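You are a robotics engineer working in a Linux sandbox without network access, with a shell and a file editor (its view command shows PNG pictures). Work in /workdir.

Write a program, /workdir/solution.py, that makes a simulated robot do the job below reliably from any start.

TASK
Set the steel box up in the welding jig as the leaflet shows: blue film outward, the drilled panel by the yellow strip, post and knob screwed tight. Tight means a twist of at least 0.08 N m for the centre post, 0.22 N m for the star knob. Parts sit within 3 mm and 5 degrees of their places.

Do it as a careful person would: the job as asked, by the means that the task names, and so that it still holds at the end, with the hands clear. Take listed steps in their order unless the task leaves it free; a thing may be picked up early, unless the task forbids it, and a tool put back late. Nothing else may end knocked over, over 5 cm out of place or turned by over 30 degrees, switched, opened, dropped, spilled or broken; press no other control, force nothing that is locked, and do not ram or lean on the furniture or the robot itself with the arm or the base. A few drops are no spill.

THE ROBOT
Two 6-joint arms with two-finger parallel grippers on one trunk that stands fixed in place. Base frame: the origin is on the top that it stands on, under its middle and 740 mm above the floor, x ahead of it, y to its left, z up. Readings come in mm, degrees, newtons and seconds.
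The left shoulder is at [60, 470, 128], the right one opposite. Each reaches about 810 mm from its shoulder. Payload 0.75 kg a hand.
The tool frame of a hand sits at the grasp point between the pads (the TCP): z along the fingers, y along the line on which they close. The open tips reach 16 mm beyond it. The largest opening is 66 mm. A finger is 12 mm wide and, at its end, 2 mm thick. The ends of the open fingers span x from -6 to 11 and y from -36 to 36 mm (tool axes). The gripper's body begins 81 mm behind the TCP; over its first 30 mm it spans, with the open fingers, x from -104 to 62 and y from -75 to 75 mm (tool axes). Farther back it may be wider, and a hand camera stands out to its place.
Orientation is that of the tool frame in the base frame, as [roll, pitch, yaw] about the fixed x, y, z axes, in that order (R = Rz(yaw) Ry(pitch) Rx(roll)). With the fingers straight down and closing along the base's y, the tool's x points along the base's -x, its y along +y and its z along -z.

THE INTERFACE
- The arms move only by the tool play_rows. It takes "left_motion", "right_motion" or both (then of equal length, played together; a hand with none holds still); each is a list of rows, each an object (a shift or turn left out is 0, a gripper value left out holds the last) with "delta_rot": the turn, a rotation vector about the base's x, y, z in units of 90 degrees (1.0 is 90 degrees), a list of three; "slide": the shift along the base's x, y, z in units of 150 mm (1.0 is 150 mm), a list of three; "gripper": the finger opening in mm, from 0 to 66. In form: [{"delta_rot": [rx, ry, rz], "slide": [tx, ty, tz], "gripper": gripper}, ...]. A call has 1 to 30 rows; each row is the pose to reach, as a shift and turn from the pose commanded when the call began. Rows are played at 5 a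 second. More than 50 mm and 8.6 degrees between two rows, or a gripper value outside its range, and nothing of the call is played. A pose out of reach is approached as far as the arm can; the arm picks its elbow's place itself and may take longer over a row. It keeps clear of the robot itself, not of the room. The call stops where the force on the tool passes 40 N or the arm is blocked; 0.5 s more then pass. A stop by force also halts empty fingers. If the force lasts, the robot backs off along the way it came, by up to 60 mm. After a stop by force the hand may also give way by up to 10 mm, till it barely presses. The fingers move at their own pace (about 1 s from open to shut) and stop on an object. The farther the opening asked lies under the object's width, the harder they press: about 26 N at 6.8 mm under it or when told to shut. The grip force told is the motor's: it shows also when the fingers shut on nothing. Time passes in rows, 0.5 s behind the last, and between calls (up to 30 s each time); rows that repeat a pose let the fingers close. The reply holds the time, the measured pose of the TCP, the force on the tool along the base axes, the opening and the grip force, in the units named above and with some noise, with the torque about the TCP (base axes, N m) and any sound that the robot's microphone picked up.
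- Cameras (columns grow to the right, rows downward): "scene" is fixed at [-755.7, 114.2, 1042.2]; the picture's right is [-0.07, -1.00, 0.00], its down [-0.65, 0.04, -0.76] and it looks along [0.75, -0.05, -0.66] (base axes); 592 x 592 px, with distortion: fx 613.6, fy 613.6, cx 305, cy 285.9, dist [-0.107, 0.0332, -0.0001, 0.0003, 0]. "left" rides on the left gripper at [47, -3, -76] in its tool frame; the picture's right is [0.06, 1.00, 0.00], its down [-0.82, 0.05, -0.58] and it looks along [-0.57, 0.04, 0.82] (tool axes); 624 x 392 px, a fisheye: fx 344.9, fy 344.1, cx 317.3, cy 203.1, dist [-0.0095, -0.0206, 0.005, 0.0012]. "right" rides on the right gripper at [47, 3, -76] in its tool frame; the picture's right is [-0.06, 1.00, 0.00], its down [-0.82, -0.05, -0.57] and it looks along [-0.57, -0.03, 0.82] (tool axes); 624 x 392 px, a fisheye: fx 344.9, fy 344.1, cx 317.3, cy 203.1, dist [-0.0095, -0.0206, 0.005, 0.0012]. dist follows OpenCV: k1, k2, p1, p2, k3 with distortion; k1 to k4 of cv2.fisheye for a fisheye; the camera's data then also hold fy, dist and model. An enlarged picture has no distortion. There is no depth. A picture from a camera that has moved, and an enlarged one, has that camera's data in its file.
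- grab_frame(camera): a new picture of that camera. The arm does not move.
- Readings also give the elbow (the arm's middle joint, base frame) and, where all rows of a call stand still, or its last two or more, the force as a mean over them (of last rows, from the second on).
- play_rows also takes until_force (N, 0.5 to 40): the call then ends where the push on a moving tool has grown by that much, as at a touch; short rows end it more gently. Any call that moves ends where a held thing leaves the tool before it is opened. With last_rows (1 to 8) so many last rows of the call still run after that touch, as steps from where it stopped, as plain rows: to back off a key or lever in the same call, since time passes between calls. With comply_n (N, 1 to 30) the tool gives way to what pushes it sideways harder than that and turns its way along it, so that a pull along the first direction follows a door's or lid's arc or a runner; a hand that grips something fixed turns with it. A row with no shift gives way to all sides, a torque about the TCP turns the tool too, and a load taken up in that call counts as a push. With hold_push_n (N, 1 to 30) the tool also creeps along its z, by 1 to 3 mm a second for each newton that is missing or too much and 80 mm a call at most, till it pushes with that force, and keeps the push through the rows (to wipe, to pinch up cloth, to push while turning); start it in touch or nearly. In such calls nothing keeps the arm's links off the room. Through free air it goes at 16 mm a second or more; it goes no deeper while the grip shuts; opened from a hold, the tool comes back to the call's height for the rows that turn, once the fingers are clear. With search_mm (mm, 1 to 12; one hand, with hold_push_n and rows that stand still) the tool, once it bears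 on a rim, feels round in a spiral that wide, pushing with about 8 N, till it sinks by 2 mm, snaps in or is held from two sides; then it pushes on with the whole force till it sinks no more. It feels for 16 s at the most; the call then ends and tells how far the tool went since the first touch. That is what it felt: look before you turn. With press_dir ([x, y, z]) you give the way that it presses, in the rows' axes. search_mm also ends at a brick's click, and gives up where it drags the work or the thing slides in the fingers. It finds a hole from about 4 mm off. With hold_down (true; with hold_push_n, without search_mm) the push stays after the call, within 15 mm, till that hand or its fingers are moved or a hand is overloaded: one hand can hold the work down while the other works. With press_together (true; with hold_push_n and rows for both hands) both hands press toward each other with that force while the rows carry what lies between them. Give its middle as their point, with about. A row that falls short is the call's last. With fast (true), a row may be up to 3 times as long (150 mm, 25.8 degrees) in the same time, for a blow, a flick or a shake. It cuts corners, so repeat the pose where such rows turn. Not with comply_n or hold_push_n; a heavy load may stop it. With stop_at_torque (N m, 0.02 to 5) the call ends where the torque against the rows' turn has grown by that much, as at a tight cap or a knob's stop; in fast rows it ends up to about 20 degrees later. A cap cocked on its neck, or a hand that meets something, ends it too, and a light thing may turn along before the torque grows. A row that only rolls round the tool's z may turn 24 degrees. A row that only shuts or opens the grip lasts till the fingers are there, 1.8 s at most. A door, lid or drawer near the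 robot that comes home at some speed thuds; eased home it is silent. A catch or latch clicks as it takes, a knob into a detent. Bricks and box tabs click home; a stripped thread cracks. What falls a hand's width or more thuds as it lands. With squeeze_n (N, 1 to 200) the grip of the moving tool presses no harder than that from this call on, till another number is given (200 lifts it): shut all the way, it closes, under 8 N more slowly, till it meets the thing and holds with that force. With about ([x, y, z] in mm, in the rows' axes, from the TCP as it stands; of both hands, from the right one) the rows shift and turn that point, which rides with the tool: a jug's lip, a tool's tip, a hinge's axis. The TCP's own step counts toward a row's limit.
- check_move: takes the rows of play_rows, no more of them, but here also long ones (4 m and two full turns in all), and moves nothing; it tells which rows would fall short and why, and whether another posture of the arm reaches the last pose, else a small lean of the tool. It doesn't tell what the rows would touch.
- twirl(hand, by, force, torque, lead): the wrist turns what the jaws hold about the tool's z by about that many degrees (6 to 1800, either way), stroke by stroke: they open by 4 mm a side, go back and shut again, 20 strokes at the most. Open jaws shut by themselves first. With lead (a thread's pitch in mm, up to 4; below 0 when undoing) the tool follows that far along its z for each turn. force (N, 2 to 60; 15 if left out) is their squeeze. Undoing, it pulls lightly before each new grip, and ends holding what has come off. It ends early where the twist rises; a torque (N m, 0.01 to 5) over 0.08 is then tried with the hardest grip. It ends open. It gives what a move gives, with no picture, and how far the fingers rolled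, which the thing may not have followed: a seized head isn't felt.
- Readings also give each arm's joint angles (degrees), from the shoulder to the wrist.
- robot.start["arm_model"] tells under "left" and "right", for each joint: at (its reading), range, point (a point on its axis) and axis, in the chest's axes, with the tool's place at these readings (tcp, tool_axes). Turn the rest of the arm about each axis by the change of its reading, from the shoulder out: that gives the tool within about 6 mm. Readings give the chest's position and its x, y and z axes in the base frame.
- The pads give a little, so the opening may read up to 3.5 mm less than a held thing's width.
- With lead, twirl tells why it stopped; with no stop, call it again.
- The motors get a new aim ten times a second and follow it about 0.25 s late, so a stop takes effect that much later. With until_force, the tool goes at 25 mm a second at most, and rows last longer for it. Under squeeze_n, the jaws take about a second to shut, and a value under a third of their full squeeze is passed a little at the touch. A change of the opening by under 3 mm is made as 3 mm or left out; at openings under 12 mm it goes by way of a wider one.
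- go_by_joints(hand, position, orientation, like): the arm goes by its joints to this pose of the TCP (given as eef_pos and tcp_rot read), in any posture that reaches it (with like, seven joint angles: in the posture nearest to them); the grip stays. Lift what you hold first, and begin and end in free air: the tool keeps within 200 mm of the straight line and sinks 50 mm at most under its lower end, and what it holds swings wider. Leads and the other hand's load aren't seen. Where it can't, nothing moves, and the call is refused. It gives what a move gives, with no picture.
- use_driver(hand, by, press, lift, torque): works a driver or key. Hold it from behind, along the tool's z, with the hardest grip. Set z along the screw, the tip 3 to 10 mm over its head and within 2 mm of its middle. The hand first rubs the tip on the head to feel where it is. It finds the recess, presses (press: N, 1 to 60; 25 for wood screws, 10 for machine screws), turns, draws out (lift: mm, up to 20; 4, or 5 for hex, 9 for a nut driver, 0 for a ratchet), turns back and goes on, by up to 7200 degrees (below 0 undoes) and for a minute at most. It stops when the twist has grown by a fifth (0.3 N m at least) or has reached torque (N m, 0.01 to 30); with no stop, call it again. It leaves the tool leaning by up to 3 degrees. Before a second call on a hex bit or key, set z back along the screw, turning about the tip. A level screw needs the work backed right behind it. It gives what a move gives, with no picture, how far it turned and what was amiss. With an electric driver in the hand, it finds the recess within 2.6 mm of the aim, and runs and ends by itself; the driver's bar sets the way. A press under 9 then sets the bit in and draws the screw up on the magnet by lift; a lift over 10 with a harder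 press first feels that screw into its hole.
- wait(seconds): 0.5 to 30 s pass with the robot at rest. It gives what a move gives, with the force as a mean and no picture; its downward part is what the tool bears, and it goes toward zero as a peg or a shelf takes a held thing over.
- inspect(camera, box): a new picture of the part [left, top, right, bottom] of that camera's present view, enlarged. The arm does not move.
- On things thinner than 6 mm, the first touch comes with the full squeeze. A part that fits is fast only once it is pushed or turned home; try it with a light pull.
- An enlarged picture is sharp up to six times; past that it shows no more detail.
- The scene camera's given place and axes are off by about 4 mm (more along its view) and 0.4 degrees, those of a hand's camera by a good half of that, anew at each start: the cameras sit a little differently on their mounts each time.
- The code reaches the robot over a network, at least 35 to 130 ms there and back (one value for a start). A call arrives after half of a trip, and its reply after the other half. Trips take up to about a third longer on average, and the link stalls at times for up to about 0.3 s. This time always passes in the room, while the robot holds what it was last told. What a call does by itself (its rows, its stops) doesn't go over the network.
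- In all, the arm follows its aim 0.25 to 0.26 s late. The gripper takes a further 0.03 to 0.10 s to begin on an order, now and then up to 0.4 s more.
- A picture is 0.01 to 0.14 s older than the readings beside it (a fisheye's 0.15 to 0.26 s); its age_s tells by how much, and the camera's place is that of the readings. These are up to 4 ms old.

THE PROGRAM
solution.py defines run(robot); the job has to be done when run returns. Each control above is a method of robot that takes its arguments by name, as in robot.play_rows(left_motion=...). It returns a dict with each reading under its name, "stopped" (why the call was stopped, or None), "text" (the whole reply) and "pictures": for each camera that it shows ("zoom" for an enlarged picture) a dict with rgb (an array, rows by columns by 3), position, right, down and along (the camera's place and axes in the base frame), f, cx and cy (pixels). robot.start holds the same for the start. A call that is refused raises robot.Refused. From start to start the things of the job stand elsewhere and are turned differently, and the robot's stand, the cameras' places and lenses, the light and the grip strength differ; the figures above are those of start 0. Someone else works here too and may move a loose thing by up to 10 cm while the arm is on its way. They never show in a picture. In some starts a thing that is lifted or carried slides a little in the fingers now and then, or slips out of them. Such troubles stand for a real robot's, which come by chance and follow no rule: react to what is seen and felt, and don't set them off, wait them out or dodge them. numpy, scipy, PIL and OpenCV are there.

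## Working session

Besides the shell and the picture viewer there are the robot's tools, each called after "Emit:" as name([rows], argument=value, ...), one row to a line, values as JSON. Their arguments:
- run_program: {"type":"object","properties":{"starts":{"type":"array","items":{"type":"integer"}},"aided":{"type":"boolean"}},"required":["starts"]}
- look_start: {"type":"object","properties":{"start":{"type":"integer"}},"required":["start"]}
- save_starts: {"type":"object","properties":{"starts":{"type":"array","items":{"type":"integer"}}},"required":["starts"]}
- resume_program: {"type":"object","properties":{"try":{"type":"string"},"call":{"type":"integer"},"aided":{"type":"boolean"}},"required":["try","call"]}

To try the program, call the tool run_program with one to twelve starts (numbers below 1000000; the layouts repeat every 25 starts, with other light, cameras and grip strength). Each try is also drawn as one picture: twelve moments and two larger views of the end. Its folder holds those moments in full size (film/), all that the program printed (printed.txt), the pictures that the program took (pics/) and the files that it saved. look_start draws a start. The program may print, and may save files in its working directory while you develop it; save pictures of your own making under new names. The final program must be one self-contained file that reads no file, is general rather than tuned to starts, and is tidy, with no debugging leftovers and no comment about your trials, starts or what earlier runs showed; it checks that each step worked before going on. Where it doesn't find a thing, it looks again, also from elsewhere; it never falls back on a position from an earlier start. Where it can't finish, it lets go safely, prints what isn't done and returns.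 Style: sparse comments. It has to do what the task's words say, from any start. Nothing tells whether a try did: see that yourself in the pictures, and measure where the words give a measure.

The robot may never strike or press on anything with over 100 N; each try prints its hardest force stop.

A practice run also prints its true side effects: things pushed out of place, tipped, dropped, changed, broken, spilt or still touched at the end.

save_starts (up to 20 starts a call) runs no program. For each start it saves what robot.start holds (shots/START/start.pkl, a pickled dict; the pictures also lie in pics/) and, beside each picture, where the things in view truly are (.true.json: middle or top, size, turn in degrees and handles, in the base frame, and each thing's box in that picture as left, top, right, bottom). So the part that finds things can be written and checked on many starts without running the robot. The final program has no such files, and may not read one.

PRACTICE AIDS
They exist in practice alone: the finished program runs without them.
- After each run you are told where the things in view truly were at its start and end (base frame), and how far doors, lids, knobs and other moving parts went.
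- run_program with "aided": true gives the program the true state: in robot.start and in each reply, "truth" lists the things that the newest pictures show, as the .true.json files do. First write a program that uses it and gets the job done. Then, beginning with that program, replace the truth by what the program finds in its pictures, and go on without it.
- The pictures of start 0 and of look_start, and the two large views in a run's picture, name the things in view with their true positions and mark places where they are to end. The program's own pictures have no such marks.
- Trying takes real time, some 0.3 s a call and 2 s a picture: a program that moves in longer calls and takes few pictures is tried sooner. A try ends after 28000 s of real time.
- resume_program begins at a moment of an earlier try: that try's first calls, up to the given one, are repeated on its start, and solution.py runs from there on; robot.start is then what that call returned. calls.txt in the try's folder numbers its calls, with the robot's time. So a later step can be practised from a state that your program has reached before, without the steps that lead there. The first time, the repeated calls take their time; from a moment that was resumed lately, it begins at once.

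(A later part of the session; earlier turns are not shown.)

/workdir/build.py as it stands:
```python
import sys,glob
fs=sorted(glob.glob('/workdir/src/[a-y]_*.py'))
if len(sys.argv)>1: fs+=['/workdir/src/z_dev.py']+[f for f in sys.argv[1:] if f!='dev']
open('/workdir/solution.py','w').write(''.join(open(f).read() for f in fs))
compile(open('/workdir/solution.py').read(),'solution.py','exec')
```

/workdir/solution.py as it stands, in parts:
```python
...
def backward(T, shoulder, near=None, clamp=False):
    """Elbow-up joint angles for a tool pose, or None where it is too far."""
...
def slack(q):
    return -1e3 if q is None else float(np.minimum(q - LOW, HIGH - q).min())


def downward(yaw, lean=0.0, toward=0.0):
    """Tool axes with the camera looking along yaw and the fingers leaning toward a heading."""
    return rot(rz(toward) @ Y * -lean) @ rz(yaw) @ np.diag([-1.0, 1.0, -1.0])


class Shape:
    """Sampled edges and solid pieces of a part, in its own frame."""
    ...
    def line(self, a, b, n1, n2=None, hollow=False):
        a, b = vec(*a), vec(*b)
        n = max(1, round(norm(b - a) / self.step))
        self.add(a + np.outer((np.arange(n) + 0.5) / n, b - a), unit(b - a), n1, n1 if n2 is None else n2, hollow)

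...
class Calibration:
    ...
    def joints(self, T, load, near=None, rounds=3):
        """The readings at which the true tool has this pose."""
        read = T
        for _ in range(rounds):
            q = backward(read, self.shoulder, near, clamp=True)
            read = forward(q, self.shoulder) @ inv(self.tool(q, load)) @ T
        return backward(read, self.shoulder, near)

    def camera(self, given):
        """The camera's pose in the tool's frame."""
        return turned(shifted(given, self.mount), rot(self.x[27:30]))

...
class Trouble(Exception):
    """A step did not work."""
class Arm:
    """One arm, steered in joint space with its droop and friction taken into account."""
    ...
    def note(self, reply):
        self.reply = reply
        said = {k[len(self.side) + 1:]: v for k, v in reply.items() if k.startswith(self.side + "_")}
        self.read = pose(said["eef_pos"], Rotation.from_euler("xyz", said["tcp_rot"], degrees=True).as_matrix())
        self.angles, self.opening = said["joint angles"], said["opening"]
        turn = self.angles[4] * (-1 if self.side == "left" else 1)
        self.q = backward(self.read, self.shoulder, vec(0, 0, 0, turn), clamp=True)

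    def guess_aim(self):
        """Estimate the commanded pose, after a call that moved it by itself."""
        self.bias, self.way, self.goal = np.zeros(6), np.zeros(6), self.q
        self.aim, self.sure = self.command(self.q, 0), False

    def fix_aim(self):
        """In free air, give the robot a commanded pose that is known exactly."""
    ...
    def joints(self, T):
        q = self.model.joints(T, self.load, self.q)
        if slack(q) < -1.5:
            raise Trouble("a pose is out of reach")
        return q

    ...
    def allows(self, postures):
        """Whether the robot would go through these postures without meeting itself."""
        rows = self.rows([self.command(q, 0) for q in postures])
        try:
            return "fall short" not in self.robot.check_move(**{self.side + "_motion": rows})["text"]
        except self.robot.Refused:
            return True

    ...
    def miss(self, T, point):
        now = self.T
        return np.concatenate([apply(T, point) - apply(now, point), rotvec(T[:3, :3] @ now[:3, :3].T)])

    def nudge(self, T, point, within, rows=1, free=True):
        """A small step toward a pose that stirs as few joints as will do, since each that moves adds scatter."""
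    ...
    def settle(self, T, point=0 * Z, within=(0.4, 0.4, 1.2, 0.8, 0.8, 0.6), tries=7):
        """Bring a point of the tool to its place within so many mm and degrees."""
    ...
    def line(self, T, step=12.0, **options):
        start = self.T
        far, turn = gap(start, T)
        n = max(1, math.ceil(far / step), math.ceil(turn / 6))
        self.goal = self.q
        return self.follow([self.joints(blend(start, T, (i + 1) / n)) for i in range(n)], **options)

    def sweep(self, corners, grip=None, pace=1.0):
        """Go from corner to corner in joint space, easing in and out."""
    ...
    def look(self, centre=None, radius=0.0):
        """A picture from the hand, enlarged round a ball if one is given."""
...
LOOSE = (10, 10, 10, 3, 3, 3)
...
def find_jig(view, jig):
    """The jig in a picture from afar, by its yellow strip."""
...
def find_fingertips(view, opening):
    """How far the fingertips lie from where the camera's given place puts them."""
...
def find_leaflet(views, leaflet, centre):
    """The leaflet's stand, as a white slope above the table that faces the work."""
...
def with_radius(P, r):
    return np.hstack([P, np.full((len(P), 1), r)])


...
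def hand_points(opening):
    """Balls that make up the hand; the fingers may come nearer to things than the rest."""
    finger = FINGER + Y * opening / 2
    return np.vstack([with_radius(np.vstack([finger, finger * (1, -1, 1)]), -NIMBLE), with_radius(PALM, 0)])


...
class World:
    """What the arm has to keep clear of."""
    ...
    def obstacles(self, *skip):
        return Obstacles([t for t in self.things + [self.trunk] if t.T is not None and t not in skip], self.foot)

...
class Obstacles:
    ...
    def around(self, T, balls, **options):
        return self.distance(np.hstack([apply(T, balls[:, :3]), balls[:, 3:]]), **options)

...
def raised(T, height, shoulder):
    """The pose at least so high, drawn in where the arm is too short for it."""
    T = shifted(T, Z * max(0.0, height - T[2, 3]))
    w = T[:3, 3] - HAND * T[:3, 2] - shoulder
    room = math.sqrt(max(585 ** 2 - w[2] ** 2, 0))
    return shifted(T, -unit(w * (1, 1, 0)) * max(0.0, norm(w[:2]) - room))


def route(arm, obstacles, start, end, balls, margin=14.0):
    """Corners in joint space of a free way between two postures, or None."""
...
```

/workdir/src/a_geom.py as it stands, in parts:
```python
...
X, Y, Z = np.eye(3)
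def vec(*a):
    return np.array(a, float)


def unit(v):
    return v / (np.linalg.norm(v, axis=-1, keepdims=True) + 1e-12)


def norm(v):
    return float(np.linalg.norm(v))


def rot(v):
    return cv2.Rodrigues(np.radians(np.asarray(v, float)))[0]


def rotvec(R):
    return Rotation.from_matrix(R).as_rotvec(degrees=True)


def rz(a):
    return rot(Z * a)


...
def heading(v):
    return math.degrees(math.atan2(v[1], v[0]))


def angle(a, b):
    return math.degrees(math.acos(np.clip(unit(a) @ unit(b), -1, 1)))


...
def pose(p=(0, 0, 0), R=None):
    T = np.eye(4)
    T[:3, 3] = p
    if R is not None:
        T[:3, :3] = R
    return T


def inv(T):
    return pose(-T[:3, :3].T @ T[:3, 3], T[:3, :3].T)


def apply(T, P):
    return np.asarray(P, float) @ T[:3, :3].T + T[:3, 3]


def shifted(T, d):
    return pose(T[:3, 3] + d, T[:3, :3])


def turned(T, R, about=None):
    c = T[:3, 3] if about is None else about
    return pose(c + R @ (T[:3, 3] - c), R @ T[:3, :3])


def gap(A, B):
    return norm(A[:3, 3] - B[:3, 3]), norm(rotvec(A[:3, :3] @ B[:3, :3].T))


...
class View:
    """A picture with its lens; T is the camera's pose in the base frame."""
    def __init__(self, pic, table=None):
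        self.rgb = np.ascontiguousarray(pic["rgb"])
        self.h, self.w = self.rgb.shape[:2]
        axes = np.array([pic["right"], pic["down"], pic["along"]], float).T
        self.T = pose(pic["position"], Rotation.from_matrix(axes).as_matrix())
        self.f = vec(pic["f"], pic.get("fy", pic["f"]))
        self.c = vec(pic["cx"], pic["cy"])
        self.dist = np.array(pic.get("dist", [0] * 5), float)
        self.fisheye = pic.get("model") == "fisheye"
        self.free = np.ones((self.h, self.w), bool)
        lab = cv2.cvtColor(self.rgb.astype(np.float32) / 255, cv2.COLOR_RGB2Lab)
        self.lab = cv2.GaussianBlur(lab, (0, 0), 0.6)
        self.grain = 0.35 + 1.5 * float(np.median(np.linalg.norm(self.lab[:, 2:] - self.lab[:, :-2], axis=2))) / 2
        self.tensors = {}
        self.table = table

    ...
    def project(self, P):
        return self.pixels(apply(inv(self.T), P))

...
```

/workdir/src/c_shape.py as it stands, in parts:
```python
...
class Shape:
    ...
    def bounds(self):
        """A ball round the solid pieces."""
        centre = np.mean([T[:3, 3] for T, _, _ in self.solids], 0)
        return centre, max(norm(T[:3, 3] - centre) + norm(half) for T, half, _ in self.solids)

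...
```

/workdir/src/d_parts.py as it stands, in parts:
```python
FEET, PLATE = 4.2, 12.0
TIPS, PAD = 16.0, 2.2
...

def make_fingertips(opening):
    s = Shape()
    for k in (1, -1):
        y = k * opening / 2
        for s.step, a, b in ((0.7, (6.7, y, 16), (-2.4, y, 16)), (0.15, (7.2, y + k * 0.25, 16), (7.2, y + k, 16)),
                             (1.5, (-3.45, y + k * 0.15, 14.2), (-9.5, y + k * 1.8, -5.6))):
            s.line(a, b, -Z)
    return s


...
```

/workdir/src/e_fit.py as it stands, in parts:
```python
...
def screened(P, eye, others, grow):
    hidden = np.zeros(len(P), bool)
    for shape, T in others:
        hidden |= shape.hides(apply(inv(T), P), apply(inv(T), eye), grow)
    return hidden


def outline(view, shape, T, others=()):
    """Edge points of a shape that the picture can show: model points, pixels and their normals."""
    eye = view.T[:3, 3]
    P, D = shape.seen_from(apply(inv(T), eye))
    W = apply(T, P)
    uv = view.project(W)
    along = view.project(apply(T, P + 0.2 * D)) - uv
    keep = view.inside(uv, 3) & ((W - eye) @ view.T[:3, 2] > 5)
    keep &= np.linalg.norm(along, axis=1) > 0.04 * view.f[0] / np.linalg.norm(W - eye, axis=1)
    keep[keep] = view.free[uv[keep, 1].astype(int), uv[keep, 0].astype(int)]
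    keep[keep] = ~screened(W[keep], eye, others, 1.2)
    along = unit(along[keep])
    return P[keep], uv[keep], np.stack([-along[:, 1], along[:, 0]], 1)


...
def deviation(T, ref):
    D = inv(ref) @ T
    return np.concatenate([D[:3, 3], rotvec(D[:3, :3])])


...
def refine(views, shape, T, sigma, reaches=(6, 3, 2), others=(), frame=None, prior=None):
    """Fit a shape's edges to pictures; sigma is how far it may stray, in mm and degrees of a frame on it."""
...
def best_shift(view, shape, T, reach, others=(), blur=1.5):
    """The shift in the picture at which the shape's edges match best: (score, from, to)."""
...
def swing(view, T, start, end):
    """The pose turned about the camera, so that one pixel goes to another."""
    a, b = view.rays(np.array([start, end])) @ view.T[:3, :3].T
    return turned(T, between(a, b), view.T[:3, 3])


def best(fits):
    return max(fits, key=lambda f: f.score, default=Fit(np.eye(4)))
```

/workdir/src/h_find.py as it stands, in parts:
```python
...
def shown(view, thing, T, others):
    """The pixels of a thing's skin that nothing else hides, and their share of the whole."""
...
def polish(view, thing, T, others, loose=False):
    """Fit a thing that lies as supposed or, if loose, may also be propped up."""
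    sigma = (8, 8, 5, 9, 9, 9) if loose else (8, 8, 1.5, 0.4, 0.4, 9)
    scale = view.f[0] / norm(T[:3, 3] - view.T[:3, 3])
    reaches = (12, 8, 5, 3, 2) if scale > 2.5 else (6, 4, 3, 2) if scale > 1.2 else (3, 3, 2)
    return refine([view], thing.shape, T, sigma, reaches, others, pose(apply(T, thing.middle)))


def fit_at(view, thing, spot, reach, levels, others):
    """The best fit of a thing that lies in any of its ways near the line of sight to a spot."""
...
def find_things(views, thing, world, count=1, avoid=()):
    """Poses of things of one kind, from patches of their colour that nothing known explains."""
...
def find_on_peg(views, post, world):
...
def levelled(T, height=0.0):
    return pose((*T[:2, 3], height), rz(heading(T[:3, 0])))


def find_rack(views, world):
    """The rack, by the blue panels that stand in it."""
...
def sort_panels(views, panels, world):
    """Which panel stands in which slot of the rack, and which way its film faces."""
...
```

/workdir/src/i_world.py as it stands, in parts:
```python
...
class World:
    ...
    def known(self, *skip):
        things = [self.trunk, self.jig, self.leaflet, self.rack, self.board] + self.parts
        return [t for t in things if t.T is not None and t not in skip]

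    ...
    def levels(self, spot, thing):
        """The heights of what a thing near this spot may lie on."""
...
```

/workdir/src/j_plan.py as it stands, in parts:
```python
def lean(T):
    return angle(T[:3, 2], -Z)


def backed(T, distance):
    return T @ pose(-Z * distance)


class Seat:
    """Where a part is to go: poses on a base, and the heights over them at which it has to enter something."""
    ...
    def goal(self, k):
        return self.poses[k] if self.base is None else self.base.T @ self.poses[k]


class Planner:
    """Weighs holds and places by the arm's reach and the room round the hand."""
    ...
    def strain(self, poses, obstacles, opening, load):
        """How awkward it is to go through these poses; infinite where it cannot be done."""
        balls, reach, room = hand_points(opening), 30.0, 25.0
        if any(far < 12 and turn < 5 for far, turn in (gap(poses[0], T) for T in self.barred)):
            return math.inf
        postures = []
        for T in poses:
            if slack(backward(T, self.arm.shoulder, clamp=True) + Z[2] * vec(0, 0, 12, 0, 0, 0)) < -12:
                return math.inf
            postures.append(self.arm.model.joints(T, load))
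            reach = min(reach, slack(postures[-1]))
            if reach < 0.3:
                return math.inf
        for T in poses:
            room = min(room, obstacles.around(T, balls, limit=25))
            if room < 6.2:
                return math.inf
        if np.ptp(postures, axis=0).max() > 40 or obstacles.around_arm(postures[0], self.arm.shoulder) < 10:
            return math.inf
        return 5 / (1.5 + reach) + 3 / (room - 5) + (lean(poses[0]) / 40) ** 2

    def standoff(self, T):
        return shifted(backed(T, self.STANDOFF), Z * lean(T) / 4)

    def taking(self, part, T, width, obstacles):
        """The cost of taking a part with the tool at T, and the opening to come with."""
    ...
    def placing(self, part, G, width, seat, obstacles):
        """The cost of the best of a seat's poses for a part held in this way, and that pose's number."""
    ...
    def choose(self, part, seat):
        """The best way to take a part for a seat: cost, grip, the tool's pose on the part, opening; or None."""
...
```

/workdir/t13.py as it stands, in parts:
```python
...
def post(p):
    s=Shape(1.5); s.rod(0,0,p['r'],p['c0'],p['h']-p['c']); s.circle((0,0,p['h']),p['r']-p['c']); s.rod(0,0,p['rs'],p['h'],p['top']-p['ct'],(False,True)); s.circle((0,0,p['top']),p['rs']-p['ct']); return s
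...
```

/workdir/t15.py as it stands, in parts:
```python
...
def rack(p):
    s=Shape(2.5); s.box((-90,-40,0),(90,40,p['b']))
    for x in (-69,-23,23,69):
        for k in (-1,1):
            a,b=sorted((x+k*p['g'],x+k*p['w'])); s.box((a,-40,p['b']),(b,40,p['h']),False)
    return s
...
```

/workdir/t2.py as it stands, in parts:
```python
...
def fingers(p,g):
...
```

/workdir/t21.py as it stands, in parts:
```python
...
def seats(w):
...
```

```bash
cd /workdir && python3 - <<'E'
s=open('src/j_plan.py').read()
s=s.replace('''            if slack(backward(T, self.arm.shoulder, clamp=True) + Z[2] * vec(0, 0, 12, 0, 0, 0)) < -12:
                return math.inf
''','')
open('src/j_plan.py','w').write(s)
s=open('src/d_parts.py').read()
s=s.replace('''def make_fingertips''','''def make_hand(opening):
    s = Shape()
    y = opening / 2
    s.boxes += [(vec(-8, -y - 8, -5), vec(12, y + 8, 16)), (vec(-22, -y - 27, -73), vec(26, y + 27, -5)),
                (vec(-30, -78, -105), vec(30, 78, -73)), (vec(-104, -25, -135), vec(63, 25, -75)),
                (vec(-40, -40, -240), vec(40, 40, -105))]
    return s


def make_fingertips''')
open('src/d_parts.py','w').write(s)
s=open('build.py').read()
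s=s.replace("open('/workdir/solution.py','w').write(''.join(open(f).read() for f in fs))","""txt=''.join(open(f).read() for f in fs)
if len(sys.argv)==1: txt=''.join(l for l in txt.splitlines(True) if not l.rstrip().endswith('#dev'))
open('/workdir/solution.py','w').write(txt)""")
open('build.py','w').write(s)
E
cat > src/k_eyes.py <<'E'


def aimed(point, distance, R, given):
    """The tool's pose with these axes at which a point shows clear of the fingers."""
    sight = R @ rot(Y * -15) @ Z
    return pose(point - distance * sight - R @ given[:3, 3], R)


class Scout:
    """Moves the arm about and keeps the knowledge of the table up to date."""

    HIGH = 305.0
    TOUR = ((5, 400), (0, 600), (-22, 600), (-45, 470), (-72, 580), (-68, 380), (-95, 520), (-92, 270))

    def __init__(self, robot):
        self.robot = robot
        self.arm = Arm(robot, "left")
        self.world = World(self.arm)
        self.views = []
        self.held, self.G = None, None

    def balls(self, opening=None):
        balls = hand_points(max(self.arm.opening, opening or 0))
        if self.held:
            balls = np.vstack([balls, with_radius(apply(inv(self.G), self.held.skin), 0)])
        return balls

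    def go(self, T, grip=None):
        arm = self.arm
        way = route(arm, self.world.obstacles(self.held), arm.q, arm.joints(T), self.balls(grip))
        if way is None:
            raise Trouble("there is no free way")
        arm.sweep(way, grip)

    def screens(self, *skip):
        if self.held:
            self.held.T = self.arm.T @ inv(self.G)
        return self.world.screens(*skip)

    def park_other_arm(self):
        other = Arm(self.robot, "right")
        if abs(other.q[0]) > 20:
            w = (other.read[:3, 3] - other.shoulder) * (1, 1, 0)
            q = backward(shifted(other.read, unit(w) * min(0, 380 - norm(w)) + Z * (330 - other.read[2, 3])),
                         other.shoulder)
            other.sweep([q, q * (0, 1, 1, 1, 1, 0)])

    def overhead(self, point, yaw, tilt=0.0, toward=0.0):
        """The pose above everything from which a point of the table shows; None where the arm cannot take it."""
        arm = self.arm
        R = downward(yaw, tilt, toward)
        T = aimed(point, 0, R, arm.lens.given)
        sight = R @ rot(Y * -15) @ Z
        T = shifted(T, sight * (self.HIGH - T[2, 3]) / sight[2])
        if slack(arm.model.joints(T, 0)) > 3 and self.world.obstacles().around(T, self.balls()) > 20:
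            return T
        return None

    def view_from_above(self, point, turn=0):
        bearing = heading(point - self.arm.shoulder)
        for tilt in (0, 10, 20, 30, 40):
            for side in (0, -30, -60, 180) if tilt else (0,):
                T = self.overhead(point, bearing + turn + side % -180, tilt, bearing + side)
                if T is not None:
                    self.go(T, 66)
                    self.views = self.views[-19:] + [self.arm.look()]
                    return self.views[-1:]
        return []

    def tour(self, turn=0):
        views = []
        for bearing, distance in self.TOUR:
            views += self.view_from_above(self.arm.shoulder * (1, 1, 0) + rz(bearing) @ X * distance, turn)
        return views

    def fit_base(self, view, base, reach):
        """Fit the jig, or a part on it, to a picture in which it may lie so many pixels off."""
        others = self.screens(base)
        starts = [base.T]
        if reach > 6:
            tries = []
            for yaw in np.arange(-(reach // 20), reach // 20 + 1) * 2.0:
                T = turned(base.T, rz(yaw))
                score, start, end = best_shift(view, base.shape, T, reach, others, 2.7)
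                tries.append((score, swing(view, T, start, end)))
            starts = [T for _, T in sorted(tries, key=lambda t: -t[0])[:2]]
        sigma = LOOSE if reach > 20 else (3, 3, 3, 0.3, 0.3, 0.5)
        fit = best(refine([view], base.shape, T, sigma, (6, 6, 4, 3, 2), others) for T in starts)
        return fit if fit.share > 0.66 and fit.count > 110 else None

    def get_bearings(self):
        """Find the jig, and learn from sights of it how the hand and its camera truly stand."""
        arm, jig = self.arm, self.world.jig
        self.park_other_arm()
        arm.fix_aim()
        arm.look()
        arm.sweep([arm.joints(raised(arm.T, self.HIGH, arm.shoulder))], 66)
        self.scene = View(self.robot.grab_frame(camera="scene")["pictures"]["scene"])
        seen = find_jig(self.scene, jig.shape).T
        jig.T = arm.model.origin = levelled(seen, FEET)
        out = heading(jig.centre - arm.shoulder)
        for yaw, tilt, toward in ((0, 0, 0), (80, 0, 0), (160, 15, 0), (90, 20, 90), (0, 20, -60),
                                  (-80, 15, 0), (-160, 0, 0), (-90, 20, -90), (0, 20, 0)):
            T = self.overhead(jig.T[:3, 3], out + yaw, tilt, out + toward)
            if T is None:
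                continue
            self.go(T)
            if not self.views:
                arm.grip(35)
                close = arm.look(apply(arm.T, Z * TIPS), 40)
                arm.model.mount -= deviation(find_fingertips(close, arm.opening).T, close.tool)[:3]
                arm.grip(66)
            self.views.append(arm.look())
            self.learn(self.views[-1], 60 if len(arm.model.sights) < 3 else 24)
        if len(arm.model.sights) < 4:
            raise Trouble("the jig is not to be seen")
        for view in self.tour():
            self.learn(view, 24)
        for view in self.views:
            view.tool = arm.model.tool(view.q, 0)
            view.T = view.tool @ arm.model.camera(view.given)
        self.scene_fix = jig.T @ inv(seen)

    def learn(self, view, reach):
        fit = self.fit_base(view, self.world.jig, reach)
        say('learn', fit and (round(fit.share, 2), fit.count))  #dev
        if fit and fit.count > 150:
            self.arm.model.learn(view.q, 0, view, fit)
            self.world.jig.T = self.arm.model.jig()

    def take_stock(self, views):
        """Find in these pictures whatever has no known place."""
        w = self.world
        if w.leaflet.T is None:
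            w.leaflet.T = levelled(find_leaflet(views, w.leaflet.shape, w.jig.centre).T)
        if w.rack.T is None:
            w.rack.T = find_rack(views, w)
        panels = [p for p in w.panels if p.T is None]
        if panels and w.rack.T is not None:
            sort_panels(views, panels, w)
        for group in ([w.board], w.blocks, [w.post], [w.ring], [w.cover], [w.washer], [w.knob]):
            lost = [t for t in group if t.T is None]
            if lost == [w.post] and w.board.T is not None:
                w.post.T = find_on_peg(views, w.post, w)
                lost = lost * (w.post.T is None)
            if lost:
                for thing, T in zip(lost, find_things(views, lost[0], w, len(lost))):
                    thing.T = T
                    say('found', thing)  #dev

    def seek(self, part, near=None):
        """Look for a part round its last place, then everywhere."""
        for turn in (0, 90, -90) * (near is not None):
            if part.T is None:
                self.take_stock(self.view_from_above(near * (1, 1, 0), turn))
        for turn in (0, 70):
            if part.T is None:
                self.take_stock(self.tour(turn) + self.view_from_above(self.world.jig.centre, turn))
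        if part.T is None:
            raise Trouble("the %s is not to be found" % part.name)

    def review(self, view, part):
        """Bring a part and its neighbours up to date from a close picture; False if the part is not there."""
        w, seen = self.world, True
        for thing in [part] + w.known(part, w.trunk, w.jig):
            if getattr(thing, "mounted", False) or norm(thing.centre - part.centre) > thing.radius + 130:
                continue
            others = self.screens(thing)
            if thing is not part and shown(view, thing, thing.T, others)[1] < 0.3:
                continue
            fit = polish(view, thing, thing.T, others, lean(thing.T @ pose(R=OVERTURNED)) % 55 > 3)
            if thing is part and part not in w.panels and (fit.share < 0.85 or part in (w.ring, w.washer, w.knob)):
                fresh = fit_at(view, part, part.centre, 8, w.levels(part.centre, part), others)
                if fresh.score > fit.score + 0.08 * fit.count:
                    fit = fresh
            say('review', thing, round(fit.share, 2), fit.count, deviation(fit.T, thing.T))  #dev
            if fit.share > 0.62:
                thing.T = fit.T if isinstance(thing, Part) else levelled(fit.T, fit.T[2, 3])
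            elif thing is part:
                seen = False
        return seen

    def anchor(self, view, base):
        """Refit the work in the jig to a picture; False if too little of it shows."""
        fit = self.fit_base(view, base, 6) or self.fit_base(view, base, 16)
        say('anchor', base.name, fit and (round(fit.share, 2), fit.count, deviation(fit.T, base.T)))  #dev
        if fit:
            D = fit.T @ inv(base.T)
            for thing in [self.world.jig] + [p for p in self.world.parts if p.mounted]:
                thing.T = D @ thing.T
        return fit is not None

    def from_afar(self):
        """An enlarged picture of the jig from the fixed camera, with the hand as a screen in it."""
        jig = self.world.jig
        c = self.scene.project(apply(inv(self.scene_fix), jig.centre + Z * 45))
        half = 150 * self.scene.f[0] / norm(jig.centre - self.scene.T[:3, 3])
        box = [int(v) for v in (*(c - half), *(c + half))]
        view = View(self.robot.inspect(camera="scene", box=box)["pictures"]["zoom"])
        view.T = self.scene_fix @ view.T
        hand = [(make_hand(self.arm.opening), self.arm.T)]
        fit = refine([view], jig.shape, jig.T, (5, 5, 5, 0.3, 0.3, 0.3), (10, 6, 4, 3, 2), self.screens(jig) + hand)
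        view.T = jig.T @ inv(fit.T) @ view.T
        keep(view, 'afar')  #dev
        say('afar', round(fit.share, 2), fit.count, deviation(fit.T, jig.T))  #dev
        return ([view], hand) if fit.share > 0.45 else ([], [])

    def fit_in_hand(self, view, afar=False):
        """Measure how the part sits in the fingers."""
        part, tool = self.held, self.arm.T
        others = self.screens(part)
        views, hand = self.from_afar() if afar else ([], [])
        for far in views:
            far.screens = hand

        def fitted(x, z, turn):
            T = tool @ pose((x, 0, z + 8), rot(Y * turn)) @ pose(Z * -8) @ inv(self.G)
            return refine([view] + views, part.shape, T, (3, 0.5, 3, 1, 4, 1.5), (10, 7, 4, 3, 2), others, tool)

        fit = fitted(0, 0, 0)
        if fit.share < 0.8:
            fit = best([fit] + [fitted(x, z, turn) for x in (0, -4, 4) for z in (0, 5) for turn in (0, -7, 7, -18, 18)])
        say('in hand', part.name, round(fit.share, 2), fit.count, deviation(fit.T @ self.G, tool))  #dev
        if fit.share < 0.55:
            return False
        self.G = inv(fit.T) @ tool
        return True
E
python3 - <<'E'
s=open('/workdir/src/e_fit.py').read()
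s=s.replace("screened(W[keep], eye, others, 1.2)","screened(W[keep], eye, [*others, *view.screens], 1.2)")
open('/workdir/src/e_fit.py','w').write(s)
s=open('/workdir/src/a_geom.py').read()
s=s.replace("        self.tensors = {}\n        self.table","        self.tensors, self.screens = {}, []\n        self.table")
open('/workdir/src/a_geom.py','w').write(s)
s=open('/workdir/src/k_eyes.py').read()
s=s.replace('''        views, hand = self.from_afar() if afar else ([], [])
        for far in views:
            far.screens = hand
''','''        views = [view] + (self.from_afar() if afar else [])
''').replace("refine([view] + views, part.shape","refine(views, part.shape").replace('''        hand = [(make_hand(self.arm.opening), self.arm.T)]
''','''        view.screens = [(make_hand(self.arm.opening), self.arm.T)]
''').replace("self.screens(jig) + hand)","self.screens(jig))").replace("return ([view], hand) if fit.share > 0.45 else ([], [])","return [view] if fit.share > 0.45 else []")
open('/workdir/src/k_eyes.py','w').write(s)
E
cat > src/l_hands.py <<'E'


class Handler(Scout):
    """Takes parts and sets them down."""

    def __init__(self, robot):
        super().__init__(robot)
        self.planner = Planner(self.arm, self.world)
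        self.width = 0.0

    def approach(self, part, seats):
        """Stand off a part, ready to take it for the first of these seats that it can be brought to."""
        arm, planner = self.arm, self.planner
        for _ in range(6):
            if part.T is None:
                self.seek(part)
            choice = next(filter(None, (planner.choose(part, seat) for seat in seats())), None)
            if choice is None:
                raise Trouble("the %s cannot be taken where it lies" % part.name)
            cost, grip, G, opening = choice
            T = part.T @ G
            say('plan', part, 'cost %.1f width %d opening %d lean %d' % (cost, grip.width, opening, lean(T)), arm.joints(T))  #dev
            if not arm.allows([arm.joints(U) for U in (planner.standoff(T), T)]):
                planner.barred.append(T)
                continue
            self.go(planner.standoff(T), opening)
            view = arm.look()
            if not self.review(view, part):
                last, part.T = part.centre, None
                self.take_stock([view])
                self.seek(part, last)
                continue
            far, turn = gap(part.T @ G, T)
            if far < 8 and turn < 5:
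                cost, fitting = planner.taking(part, part.T @ G, grip.width, self.world.obstacles())
                if cost < math.inf:
                    return grip, G, fitting
        raise Trouble("the %s is not where it was seen" % part.name)

    def take(self, part, seats):
        arm = self.arm
        grip, G, opening = self.approach(part, seats)
        T = part.T @ G
        arm.fix_aim()
        arm.line(backed(T, 24), grip=opening)
        arm.settle(backed(T, 22), Z * TIPS, (0.8, 0.8, 1.5, 1, 1, 1))
        for back in (10, 0):
            arm.nudge(backed(T, back), Z * TIPS, (0.5, 0.5, 0.7, 1, 1, 1), rows=2, free=False)
        if norm(arm.miss(T, Z * TIPS)[:3]) > 4:
            raise Trouble("the fingers met something on their way to the %s" % part.name)
        arm.settle(T, Z * TIPS, (0.8, 0.8, 0.8, 1.2, 1.2, 1.2), 2)
        say('at grip', arm.miss(T, Z * TIPS))  #dev
        self.width = arm.grip(0)
        say('gripped', self.width, arm.miss(T, Z * TIPS))  #dev
        if not grip.width - 4.5 < self.width < grip.width + 2.5:
            arm.grip(opening)
            raise Trouble("the %s was missed" % part.name)
        self.held, self.width, part.mounted = part, grip.width, False
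        slid = inv(part.T @ G) @ arm.T
        self.G = G @ pose(slid[:3, 3] * (1, 0, 1), rot(rotvec(slid[:3, :3]) * Y))
        arm.load = part.mass
        T = arm.T
        if not arm.line(shifted(T, Z * 25), 7):
            raise Trouble("the %s does not come free" % part.name)
        say('lifted', arm.miss(shifted(T, Z * 25), Z * TIPS), arm.opening)  #dev

    def sight(self, seat, afar=False):
        view = self.arm.look()
        anchored = seat.base is None or self.anchor(view, seat.base)
        if not self.fit_in_hand(view, afar):
            raise Trouble("the %s does not show in the fingers" % self.held.name)
        return anchored

    def lower(self, at, start, end):
        """Go down in short strokes; the height that was reached."""
        arm, tip = self.arm, inv(self.G)[:3, 3]
        for rise in np.linspace(start, end, 1 + math.ceil((start - end) / 10))[1:]:
            arm.nudge(at(rise), tip, (0.3, 0.3, 1, 1.5, 1.5, 25 / self.held.radius), rows=2, free=False)
            short = -arm.miss(at(rise), tip)[2]
            say('stroke', round(rise, 1), arm.miss(at(rise), tip), vec(*arm.reply['left_force']))  #dev
            if short > 2.8:
                break
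        return rise + short

    def insert(self, seat, k):
        """Bring the held part into a seat; False if it caught on the way."""
        arm, part = self.arm, self.held
        within = (0.4, 0.4, 1.2, 0.8, 0.8, min(0.8, 25 / part.radius))

        def at(rise, aside=0.0):
            return shifted(seat.goal(k) @ pose(Y * aside), Z * rise) @ self.G

        self.go(at(seat.hover, seat.bulge))
        arm.fix_aim()
        self.sight(seat, part in self.world.panels)
        if seat.bulge:
            arm.settle(at(74, seat.bulge), inv(self.G)[:3, 3], (0.8, 0.8, 2, 1, 1, 1))
            arm.line(at(seat.gates[0] + 5, seat.bulge), 7)
        height = 8.0
        for gate in seat.gates:
            if gap(arm.T, at(gate + 3))[0] > 8:
                arm.line(at(gate + 5), 9)
            arm.settle(at(gate + 3), inv(self.G)[:3, 3], within)
            self.sight(seat)
            arm.settle(at(gate + 3), inv(self.G)[:3, 3], within)
            say('at gate', gate, arm.miss(at(gate + 3), inv(self.G)[:3, 3]))  #dev
            height = self.lower(at, gate + 3, max(gate - 6, -1.5))
            if height > max(gate - 3, 1.5):
                return False
        if not seat.gates or height > 30:
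            arm.line(at(8), 9)
            height = 8.0
        if height > 0.5:
            height = self.lower(at, height, -1.5)
        self.sight(seat)
        far, turn = gap(arm.T @ inv(self.G), seat.goal(k))
        say('landed', round(height, 1), deviation(arm.T @ inv(self.G), seat.goal(k)))  #dev
        return seat.base is None or (far < 2.5 and turn < 3.5)

    def release(self):
        arm, part = self.arm, self.held
        part.T = arm.T @ inv(self.G)
        arm.grip(self.width + 8)
        self.held, arm.load = None, 0.0
        T = part.T @ self.G
        arm.line(backed(T, 20), 7)
        arm.line(self.planner.standoff(T))
E
cat > src/z_dev.py <<'E'


import pickle, time, traceback, sys
LOG = []
np.set_printoptions(precision=2, suppress=True, linewidth=200)
_look, _note = Arm.look, Arm.note
TAG = ['']; NOW = [0.0]; CELL = [None]; CALLS = [0]; TRUTH = []
_out = open('say.txt', 'w')
def _fmt(a):
    if isinstance(a, Thing): return a.name + ('(lost)' if a.T is None else '(%.0f,%.0f,%.1f t%.0f y%.0f)' % (*a.centre, angle(a.T[:3, 2], Z), heading(a.T[:3, 0])))
    if isinstance(a, np.ndarray): return '[' + ' '.join('%.1f' % v for v in a.ravel()) + ']'
    if isinstance(a, tuple): return ' '.join(map(_fmt, a))
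    if isinstance(a, float): return '%.2f' % a
    return str(a)
def say(*a, loud=False):
    s = '%.0f v%d ' % (NOW[0], sum(e['kind'] == 'view' for e in LOG) - 1) + _fmt(a)
    _out.write(s + '\n'); _out.flush()
    if loud: print(s)
    c = CELL[0]
    if c is not None:
        for e in LOG[::-1]:
            if e['kind'] == 'view':
                if c.held and e.get('tool') is not None and gap(e['tool'], c.arm.T)[0] < 0.5: c.held.T = c.arm.T @ inv(c.G)
                if abs(e['t'] - NOW[0]) < 0.01 or 'after' not in e: e['after'] = [None if t.T is None else t.T.copy() for t in allthings(c.world)]
                break
def allthings(w): return [w.jig, w.leaflet, w.rack, w.board] + w.parts
def keep(v, tag=None, arm=None):
    c = CELL[0]
    LOG.append(dict(kind='view', tag=tag or TAG[0], rgb=cv2.imencode('.png', v.rgb)[1], T=v.T, f=v.f, c=v.c, dist=v.dist, fisheye=v.fisheye, q=getattr(v, 'q', None), tool=getattr(v, 'tool', None),
                    given=getattr(v, 'given', None), opening=arm and arm.opening, t=NOW[0], load=arm and arm.load, G=c and c.G, held=c and c.held and c.world.parts.index(c.held),
                    before=c and [None if t.T is None else t.T.copy() for t in allthings(c.world)]))
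def _look2(self, *a, **k):
    v = _look(self, *a, **k); keep(v, None, self)
    return v
def _note2(self, r):
    _note(self, r); NOW[0] = r['t']
    if self.side == 'left':
        LOG.append(dict(kind='move', tag=TAG[0], t=r['t'], q=self.q, goal=getattr(self, 'goal', None), way=getattr(self, 'way', None), bias=getattr(self, 'bias', None), load=self.load,
                        T=self.T, F=r.get('left_mean force', r['left_force']), M=r['left_moment'], opening=self.opening, grip=r['left_grip_force'], stopped=r['stopped'], text=r['text']))
        if r['stopped'] or 'out of reach' in r['text'] or 'sound' in r['text'].lower(): say('REPLY', r['stopped'], ' | '.join(l for l in r['text'].splitlines() if not l.startswith(('left', 'right', 'chest', 't:')))[:400])
_send = Arm.send
def _send2(self, *a, **k):
    r = _send(self, *a, **k)
    if self.side == 'left' and LOG[-1]['kind'] == 'move': LOG[-1]['aim'] = self.aim; LOG[-1]['rows'] = len(a[0])
    return r
Arm.look, Arm.note, Arm.send = _look2, _note2, _send2
_init = Scout.__init__
def _init2(self, robot):
    _init(self, robot); CELL[0] = self
Scout.__init__ = _init2
def dump(**k):
    c = CELL[0]
    pickle.dump(dict(log=LOG, x=c.arm.model.x, mount=c.arm.model.mount, jig=c.world.jig.T, end=[t.T for t in allthings(c.world)], **k), open('log.pkl', 'wb'))
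E
cat > exp5.py <<'E'

def show_reply(r, tag):
    say(tag, ' | '.join(l for l in r['text'].splitlines() if not l.startswith(('right', 'chest', 'left_elbow', 'left_joint')))[:900], loud=True)

def run(robot):
    c = Handler(robot); arm = c.arm; w = c.world
    try:
        TAG[0] = 'calib'; c.get_bearings(); c.take_stock(c.views)
        say('lost', [p.name for p in w.parts if p.T is None], loud=True)
        TAG[0] = 'post'
        seat = Seat(w.jig, [pose(Z * (PLATE + 3), rz(a)) for a in ANY_WAY], (8,))
        c.take(w.post, lambda: [seat])
        cost, k = c.planner.placing(w.post, c.G, c.width, seat, w.obstacles(w.post))
        say('insert', c.insert(seat, k), loud=True)
        c.sight(seat); say('rise', (inv(w.jig.T) @ arm.T @ inv(c.G))[:3, 3] - Z * PLATE, loud=True)
        c.release()
        v = arm.look(); c.anchor(v, w.jig); fit = polish(v, w.post, w.post.T, c.screens(w.post), True); w.post.T = fit.T
        say('released', round(fit.share, 2), (inv(w.jig.T) @ fit.T)[:3, 3] - Z * PLATE, angle(fit.T[:3, 2], w.jig.T[:3, 2]), loud=True)
        if fit.share > 0.6:
            TAG[0] = 'twirl'
            T = pose(apply(w.post.T, Z * 63), downward(heading(w.post.centre - arm.shoulder)))
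            T = T @ pose(X * arm.model.x[24])
            c.go(backed(T, 50), 30); arm.settle(backed(T, 20)); arm.line(T, 7); arm.settle(T)
            for n in range(3):
                z0 = arm.T[2, 3]
                r = robot.twirl(hand='left', by=BY, force=15, torque=0.2, lead=1.25); arm.note(r); arm.guess_aim(); show_reply(r, 'twirl')
                v = arm.look(); c.anchor(v, w.jig); fit = polish(v, w.post, w.post.T, c.screens(w.post), True); w.post.T = fit.T
                say('after', arm.T[2, 3] - z0, round(fit.share, 2), (inv(w.jig.T) @ fit.T)[:3, 3] - Z * PLATE, angle(fit.T[:3, 2], w.jig.T[:3, 2]), loud=True)
            arm.line(backed(arm.T, 60))
    except Exception: traceback.print_exc(file=sys.stdout)
    dump()
BY = 1080
E
python3 build.py exp5.py && python3 -c "import ast;ast.parse(open('solution.py').read())"; mkdir -p backups; cp -r src backups/01
```

```text
(no output)
```

Emit:
run_program(starts=[0,1], aided=true)

```text
start 0: the program ran to its end; ended at 7 s after 7 calls; force stops 0; side effects: none; picture: runs/021_start0/film.png
truly, at the start (base frame, mm): slotted block middle [422.0, 146.0, 14.0], turned -1.0 degrees; drilled side panel middle [454.0, 492.0, 45.0], turned -62.0 degrees; slotted block middle [344.0, 56.0, 14.0], turned -148.0 degrees; short side panel middle [413.0, 470.0, 45.0], turned -62.0 degrees; slotted block middle [92.0, 115.0, 14.0], turned 55.0 degrees; long side panel middle [495.0, 513.0, 45.0], turned -62.0 degrees; slotted block middle [214.0, 63.0, 14.0], turned -154.0 degrees; short side panel middle [373.0, 449.0, 45.0], turned -62.0 degrees; purge ring middle [659.0, 492.0, 7.0], turned 42.0 degrees; top cover middle [153.0, -81.0, 15.0], turned -31.0 degrees; thrust washer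 middle [778.0, 344.0, 5.0], turned 162.0 degrees; centre post middle [584.0, 421.0, 70.0], turned -106.0 degrees; star knob middle [528.0, 199.0, 12.0], turned 160.0 degrees; panel rack middle [434.0, 481.0, 14.0], turned -152.0 degrees; peg board middle [563.0, 349.0, 12.0], turned -106.0 degrees; leaflet middle [601.0, 101.0, 133.0], turned -137.0 degrees
truly, at the end (base frame, mm): slotted block middle [422.0, 146.0, 14.0], turned -1.0 degrees; drilled side panel middle [454.0, 492.0, 45.0], turned -62.0 degrees; slotted block middle [344.0, 56.0, 14.0], turned -148.0 degrees; short side panel middle [413.0, 470.0, 45.0], turned -62.0 degrees; slotted block middle [92.0, 115.0, 14.0], turned 55.0 degrees; long side panel middle [495.0, 513.0, 45.0], turned -62.0 degrees; slotted block middle [214.0, 63.0, 14.0], turned -154.0 degrees; short side panel middle [373.0, 449.0, 45.0], turned -62.0 degrees; purge ring middle [659.0, 492.0, 7.0], turned 42.0 degrees; top cover middle [153.0, -81.0, 15.0], turned -31.0 degrees; thrust washer middle [778.0, 344.0, 5.0], turned 162.0 degrees; centre post middle [584.0, 421.0, 70.0], turned -106.0 degrees; star knob middle [528.0, 199.0, 12.0], turned 160.0 degrees; panel rack middle [434.0, 481.0, 14.0], turned -152.0 degrees; peg board middle [563.0, 349.0, 12.0], turned -106.0 degrees; leaflet middle [601.0, 101.0, 133.0], turned -137.0 degrees
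  return _methods._mean(a, axis=axis, dtype=dtype,
  ret = ret.dtype.type(ret / rcount)
Traceback (most recent call last):
  File "solution.py", line 1879, in run
    TAG[0] = 'calib'; c.get_bearings(); c.take_stock(c.views)
                      ~~~~~~~~~~~~~~^^
  File "solution.py", line 1577, in get_bearings
    arm.model.mount -= deviation(find_fingertips(close, arm.opening).T, close.tool)[:3]
                                 ~~~~~~~~~~~~~~~^^^^^^^^^^^^^^^^^^^^
  File "solution.py", line 1045, in find_fingertips
    _, start, end = best_shift(view, tips, T, 16 * view.f[0] / 345)
                    ~~~~~~~~~~^^^^^^^^^^^^^^^^^^^^^^^^^^^^^^^^^^^^^
  File "solution.py", line 680, in best_shift
    _, uv, normals = outline(view, shape, T, others)
                     ~~~~~~~^^^^^^^^^^^^^^^^^^^^^^^^
  File "solution.py", line 590, in outline
    P, D = shape.seen_from(apply(inv(T), eye))
           ~~~~~~~~~~~~~~~^^^^^^^^^^^^^^^^^^^^
  File "solution.py", line 351, in seen_from
    keep = ~self.hides(P, eye)
            ~~~~~~~~~~^^^^^^^^
  File "solution.py", line 318, in hides
    centre, radius = self.bounds
                     ^^^^^^^^^^^
  File "solution.py", line 302, in bounds
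    return centre, max(norm(T[:3, 3] - centre) + norm(half) for T, half, _ in self.solids)
                   ~~~^^^^^^^^^^^^^^^^^^^^^^^^^^^^^^^^^^^^^^^^^^^^^^^^^^^^^^^^^^^^^^^^^^^^
ValueError: max() iterable argument is empty

start 1: the program ran to its end; ended at 7 s after 7 calls; force stops 0; side effects: none; picture: runs/021_start1/film.png
truly, at the start (base frame, mm): slotted block middle [187.0, 156.0, 14.0], turned 118.0 degrees; drilled side panel middle [518.0, 503.0, 45.0], turned -38.0 degrees; slotted block middle [357.0, 157.0, 14.0], turned 110.0 degrees; short side panel middle [490.0, 466.0, 45.0], turned -38.0 degrees; slotted block middle [457.0, 232.0, 14.0], turned 146.0 degrees; long side panel middle [547.0, 539.0, 45.0], turned -38.0 degrees; slotted block middle [86.0, 54.0, 14.0], turned -88.0 degrees; short side panel middle [462.0, 430.0, 45.0], turned -38.0 degrees; purge ring middle [668.0, 338.0, 7.0], turned 56.0 degrees; top cover middle [254.0, -26.0, 15.0], turned 135.0 degrees; thrust washer middle [707.0, 671.0, 5.0], turned 132.0 degrees; centre post middle [696.0, 479.0, 70.0], turned -139.0 degrees; star knob middle [538.0, 365.0, 15.0], turned 174.0 degrees; panel rack middle [504.0, 484.0, 14.0], turned -128.0 degrees; peg board middle [639.0, 430.0, 12.0], turned -139.0 degrees
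truly, at the end (base frame, mm): slotted block middle [187.0, 156.0, 14.0], turned 118.0 degrees; drilled side panel middle [518.0, 503.0, 45.0], turned -38.0 degrees; slotted block middle [357.0, 157.0, 14.0], turned 110.0 degrees; short side panel middle [490.0, 466.0, 45.0], turned -38.0 degrees; slotted block middle [457.0, 232.0, 14.0], turned 146.0 degrees; long side panel middle [547.0, 539.0, 45.0], turned -38.0 degrees; slotted block middle [86.0, 54.0, 14.0], turned -88.0 degrees; short side panel middle [462.0, 430.0, 45.0], turned -38.0 degrees; purge ring middle [668.0, 338.0, 7.0], turned 56.0 degrees; top cover middle [254.0, -26.0, 15.0], turned 135.0 degrees; thrust washer middle [707.0, 671.0, 5.0], turned 132.0 degrees; centre post middle [696.0, 479.0, 70.0], turned -139.0 degrees; star knob middle [538.0, 365.0, 15.0], turned 174.0 degrees; panel rack middle [504.0, 484.0, 14.0], turned -128.0 degrees; leaflet middle [544.0, 93.0, 133.0], turned -135.0 degrees
  return _methods._mean(a, axis=axis, dtype=dtype,
  ret = ret.dtype.type(ret / rcount)
Traceback (most recent call last):
  File "solution.py", line 1879, in run
    TAG[0] = 'calib'; c.get_bearings(); c.take_stock(c.views)
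                      ~~~~~~~~~~~~~~^^
  File "solution.py", line 1577, in get_bearings
    arm.model.mount -= deviation(find_fingertips(close, arm.opening).T, close.tool)[:3]
                                 ~~~~~~~~~~~~~~~^^^^^^^^^^^^^^^^^^^^
  File "solution.py", line 1045, in find_fingertips
    _, start, end = best_shift(view, tips, T, 16 * view.f[0] / 345)
                    ~~~~~~~~~~^^^^^^^^^^^^^^^^^^^^^^^^^^^^^^^^^^^^^
  File "solution.py", line 680, in best_shift
    _, uv, normals = outline(view, shape, T, others)
                     ~~~~~~~^^^^^^^^^^^^^^^^^^^^^^^^
  File "solution.py", line 590, in outline
    P, D = shape.seen_from(apply(inv(T), eye))
           ~~~~~~~~~~~~~~~^^^^^^^^^^^^^^^^^^^^
  File "solution.py", line 351, in seen_from
    keep = ~self.hides(P, eye)
            ~~~~~~~~~~^^^^^^^^
  File "solution.py", line 318, in hides
    centre, radius = self.bounds
                     ^^^^^^^^^^^
  File "solution.py", line 302, in bounds
    return centre, max(norm(T[:3, 3] - centre) + norm(half) for T, half, _ in self.solids)
                   ~~~^^^^^^^^^^^^^^^^^^^^^^^^^^^^^^^^^^^^^^^^^^^^^^^^^^^^^^^^^^^^^^^^^^^^
ValueError: max() iterable argument is empty
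```

```bash
cd /workdir && python3 - <<'E'
s=open('src/c_shape.py').read()
s=s.replace('''        centre = np.mean([T[:3, 3] for T, _, _ in self.solids], 0)
        return centre, max(norm(T[:3, 3] - centre) + norm(half) for T, half, _ in self.solids)''','''        centre = np.mean([T[:3, 3] for T, _, _ in self.solids] or [0 * Z], 0)
        return centre, max([norm(T[:3, 3] - centre) + norm(half) for T, half, _ in self.solids], default=0)''')
open('src/c_shape.py','w').write(s)
E
python3 build.py exp5.py; wc -l src/*.py | tail -1; python3 -m pyflakes solution.py 2>&1 | head
```

```text
 1871 total
python3.13: No module named pyflakes
```

Emit:
run_program(starts=[0], aided=true)

```text
start 0: the program ran to its end; ended at 118 s after 80 calls; force stops 0; side effects: none; picture: runs/022_start0/film.png
truly, at the start (base frame, mm): slotted block middle [422.0, 146.0, 14.0], turned -1.0 degrees; drilled side panel middle [454.0, 492.0, 45.0], turned -62.0 degrees; slotted block middle [344.0, 56.0, 14.0], turned -148.0 degrees; short side panel middle [413.0, 470.0, 45.0], turned -62.0 degrees; slotted block middle [92.0, 115.0, 14.0], turned 55.0 degrees; long side panel middle [495.0, 513.0, 45.0], turned -62.0 degrees; slotted block middle [214.0, 63.0, 14.0], turned -154.0 degrees; short side panel middle [373.0, 449.0, 45.0], turned -62.0 degrees; purge ring middle [659.0, 492.0, 7.0], turned 42.0 degrees; top cover middle [153.0, -81.0, 15.0], turned -31.0 degrees; thrust washer middle [778.0, 344.0, 5.0], turned 162.0 degrees; centre post middle [584.0, 421.0, 70.0], turned -106.0 degrees; star knob middle [528.0, 199.0, 12.0], turned 160.0 degrees; panel rack middle [434.0, 481.0, 14.0], turned -152.0 degrees; peg board middle [563.0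, 349.0, 12.0], turned -106.0 degrees; leaflet middle [601.0, 101.0, 133.0], turned -137.0 degrees
truly, at the end (base frame, mm): slotted block middle [422.0, 146.0, 14.0], turned -1.0 degrees; drilled side panel middle [454.0, 492.0, 45.0], turned -62.0 degrees; slotted block middle [344.0, 56.0, 14.0], turned -148.0 degrees; short side panel middle [413.0, 470.0, 45.0], turned -62.0 degrees; slotted block middle [92.0, 115.0, 14.0], turned 55.0 degrees; long side panel middle [495.0, 513.0, 45.0], turned -62.0 degrees; slotted block middle [214.0, 63.0, 14.0], turned -154.0 degrees; short side panel middle [373.0, 449.0, 45.0], turned -62.0 degrees; purge ring middle [659.0, 492.0, 7.0], turned 42.0 degrees; top cover middle [153.0, -81.0, 15.0], turned -31.0 degrees; centre post middle [330.0, 251.0, 74.0], turned -137.0 degrees; star knob middle [528.0, 199.0, 12.0], turned 160.0 degrees; panel rack middle [434.0, 481.0, 14.0], turned -152.0 degrees; peg board middle [563.0, 349.0, 12.0], turned -106.0 degrees; leaflet middle [601.0, 101.0, 133.0], turned -137.0 degrees
55 v17 lost []
112 v22 insert False
112 v23 rise [7.8 -6.2 -10.3]
118 v24 released 0.44 [11.0 -7.7 -15.1] 6.68
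```

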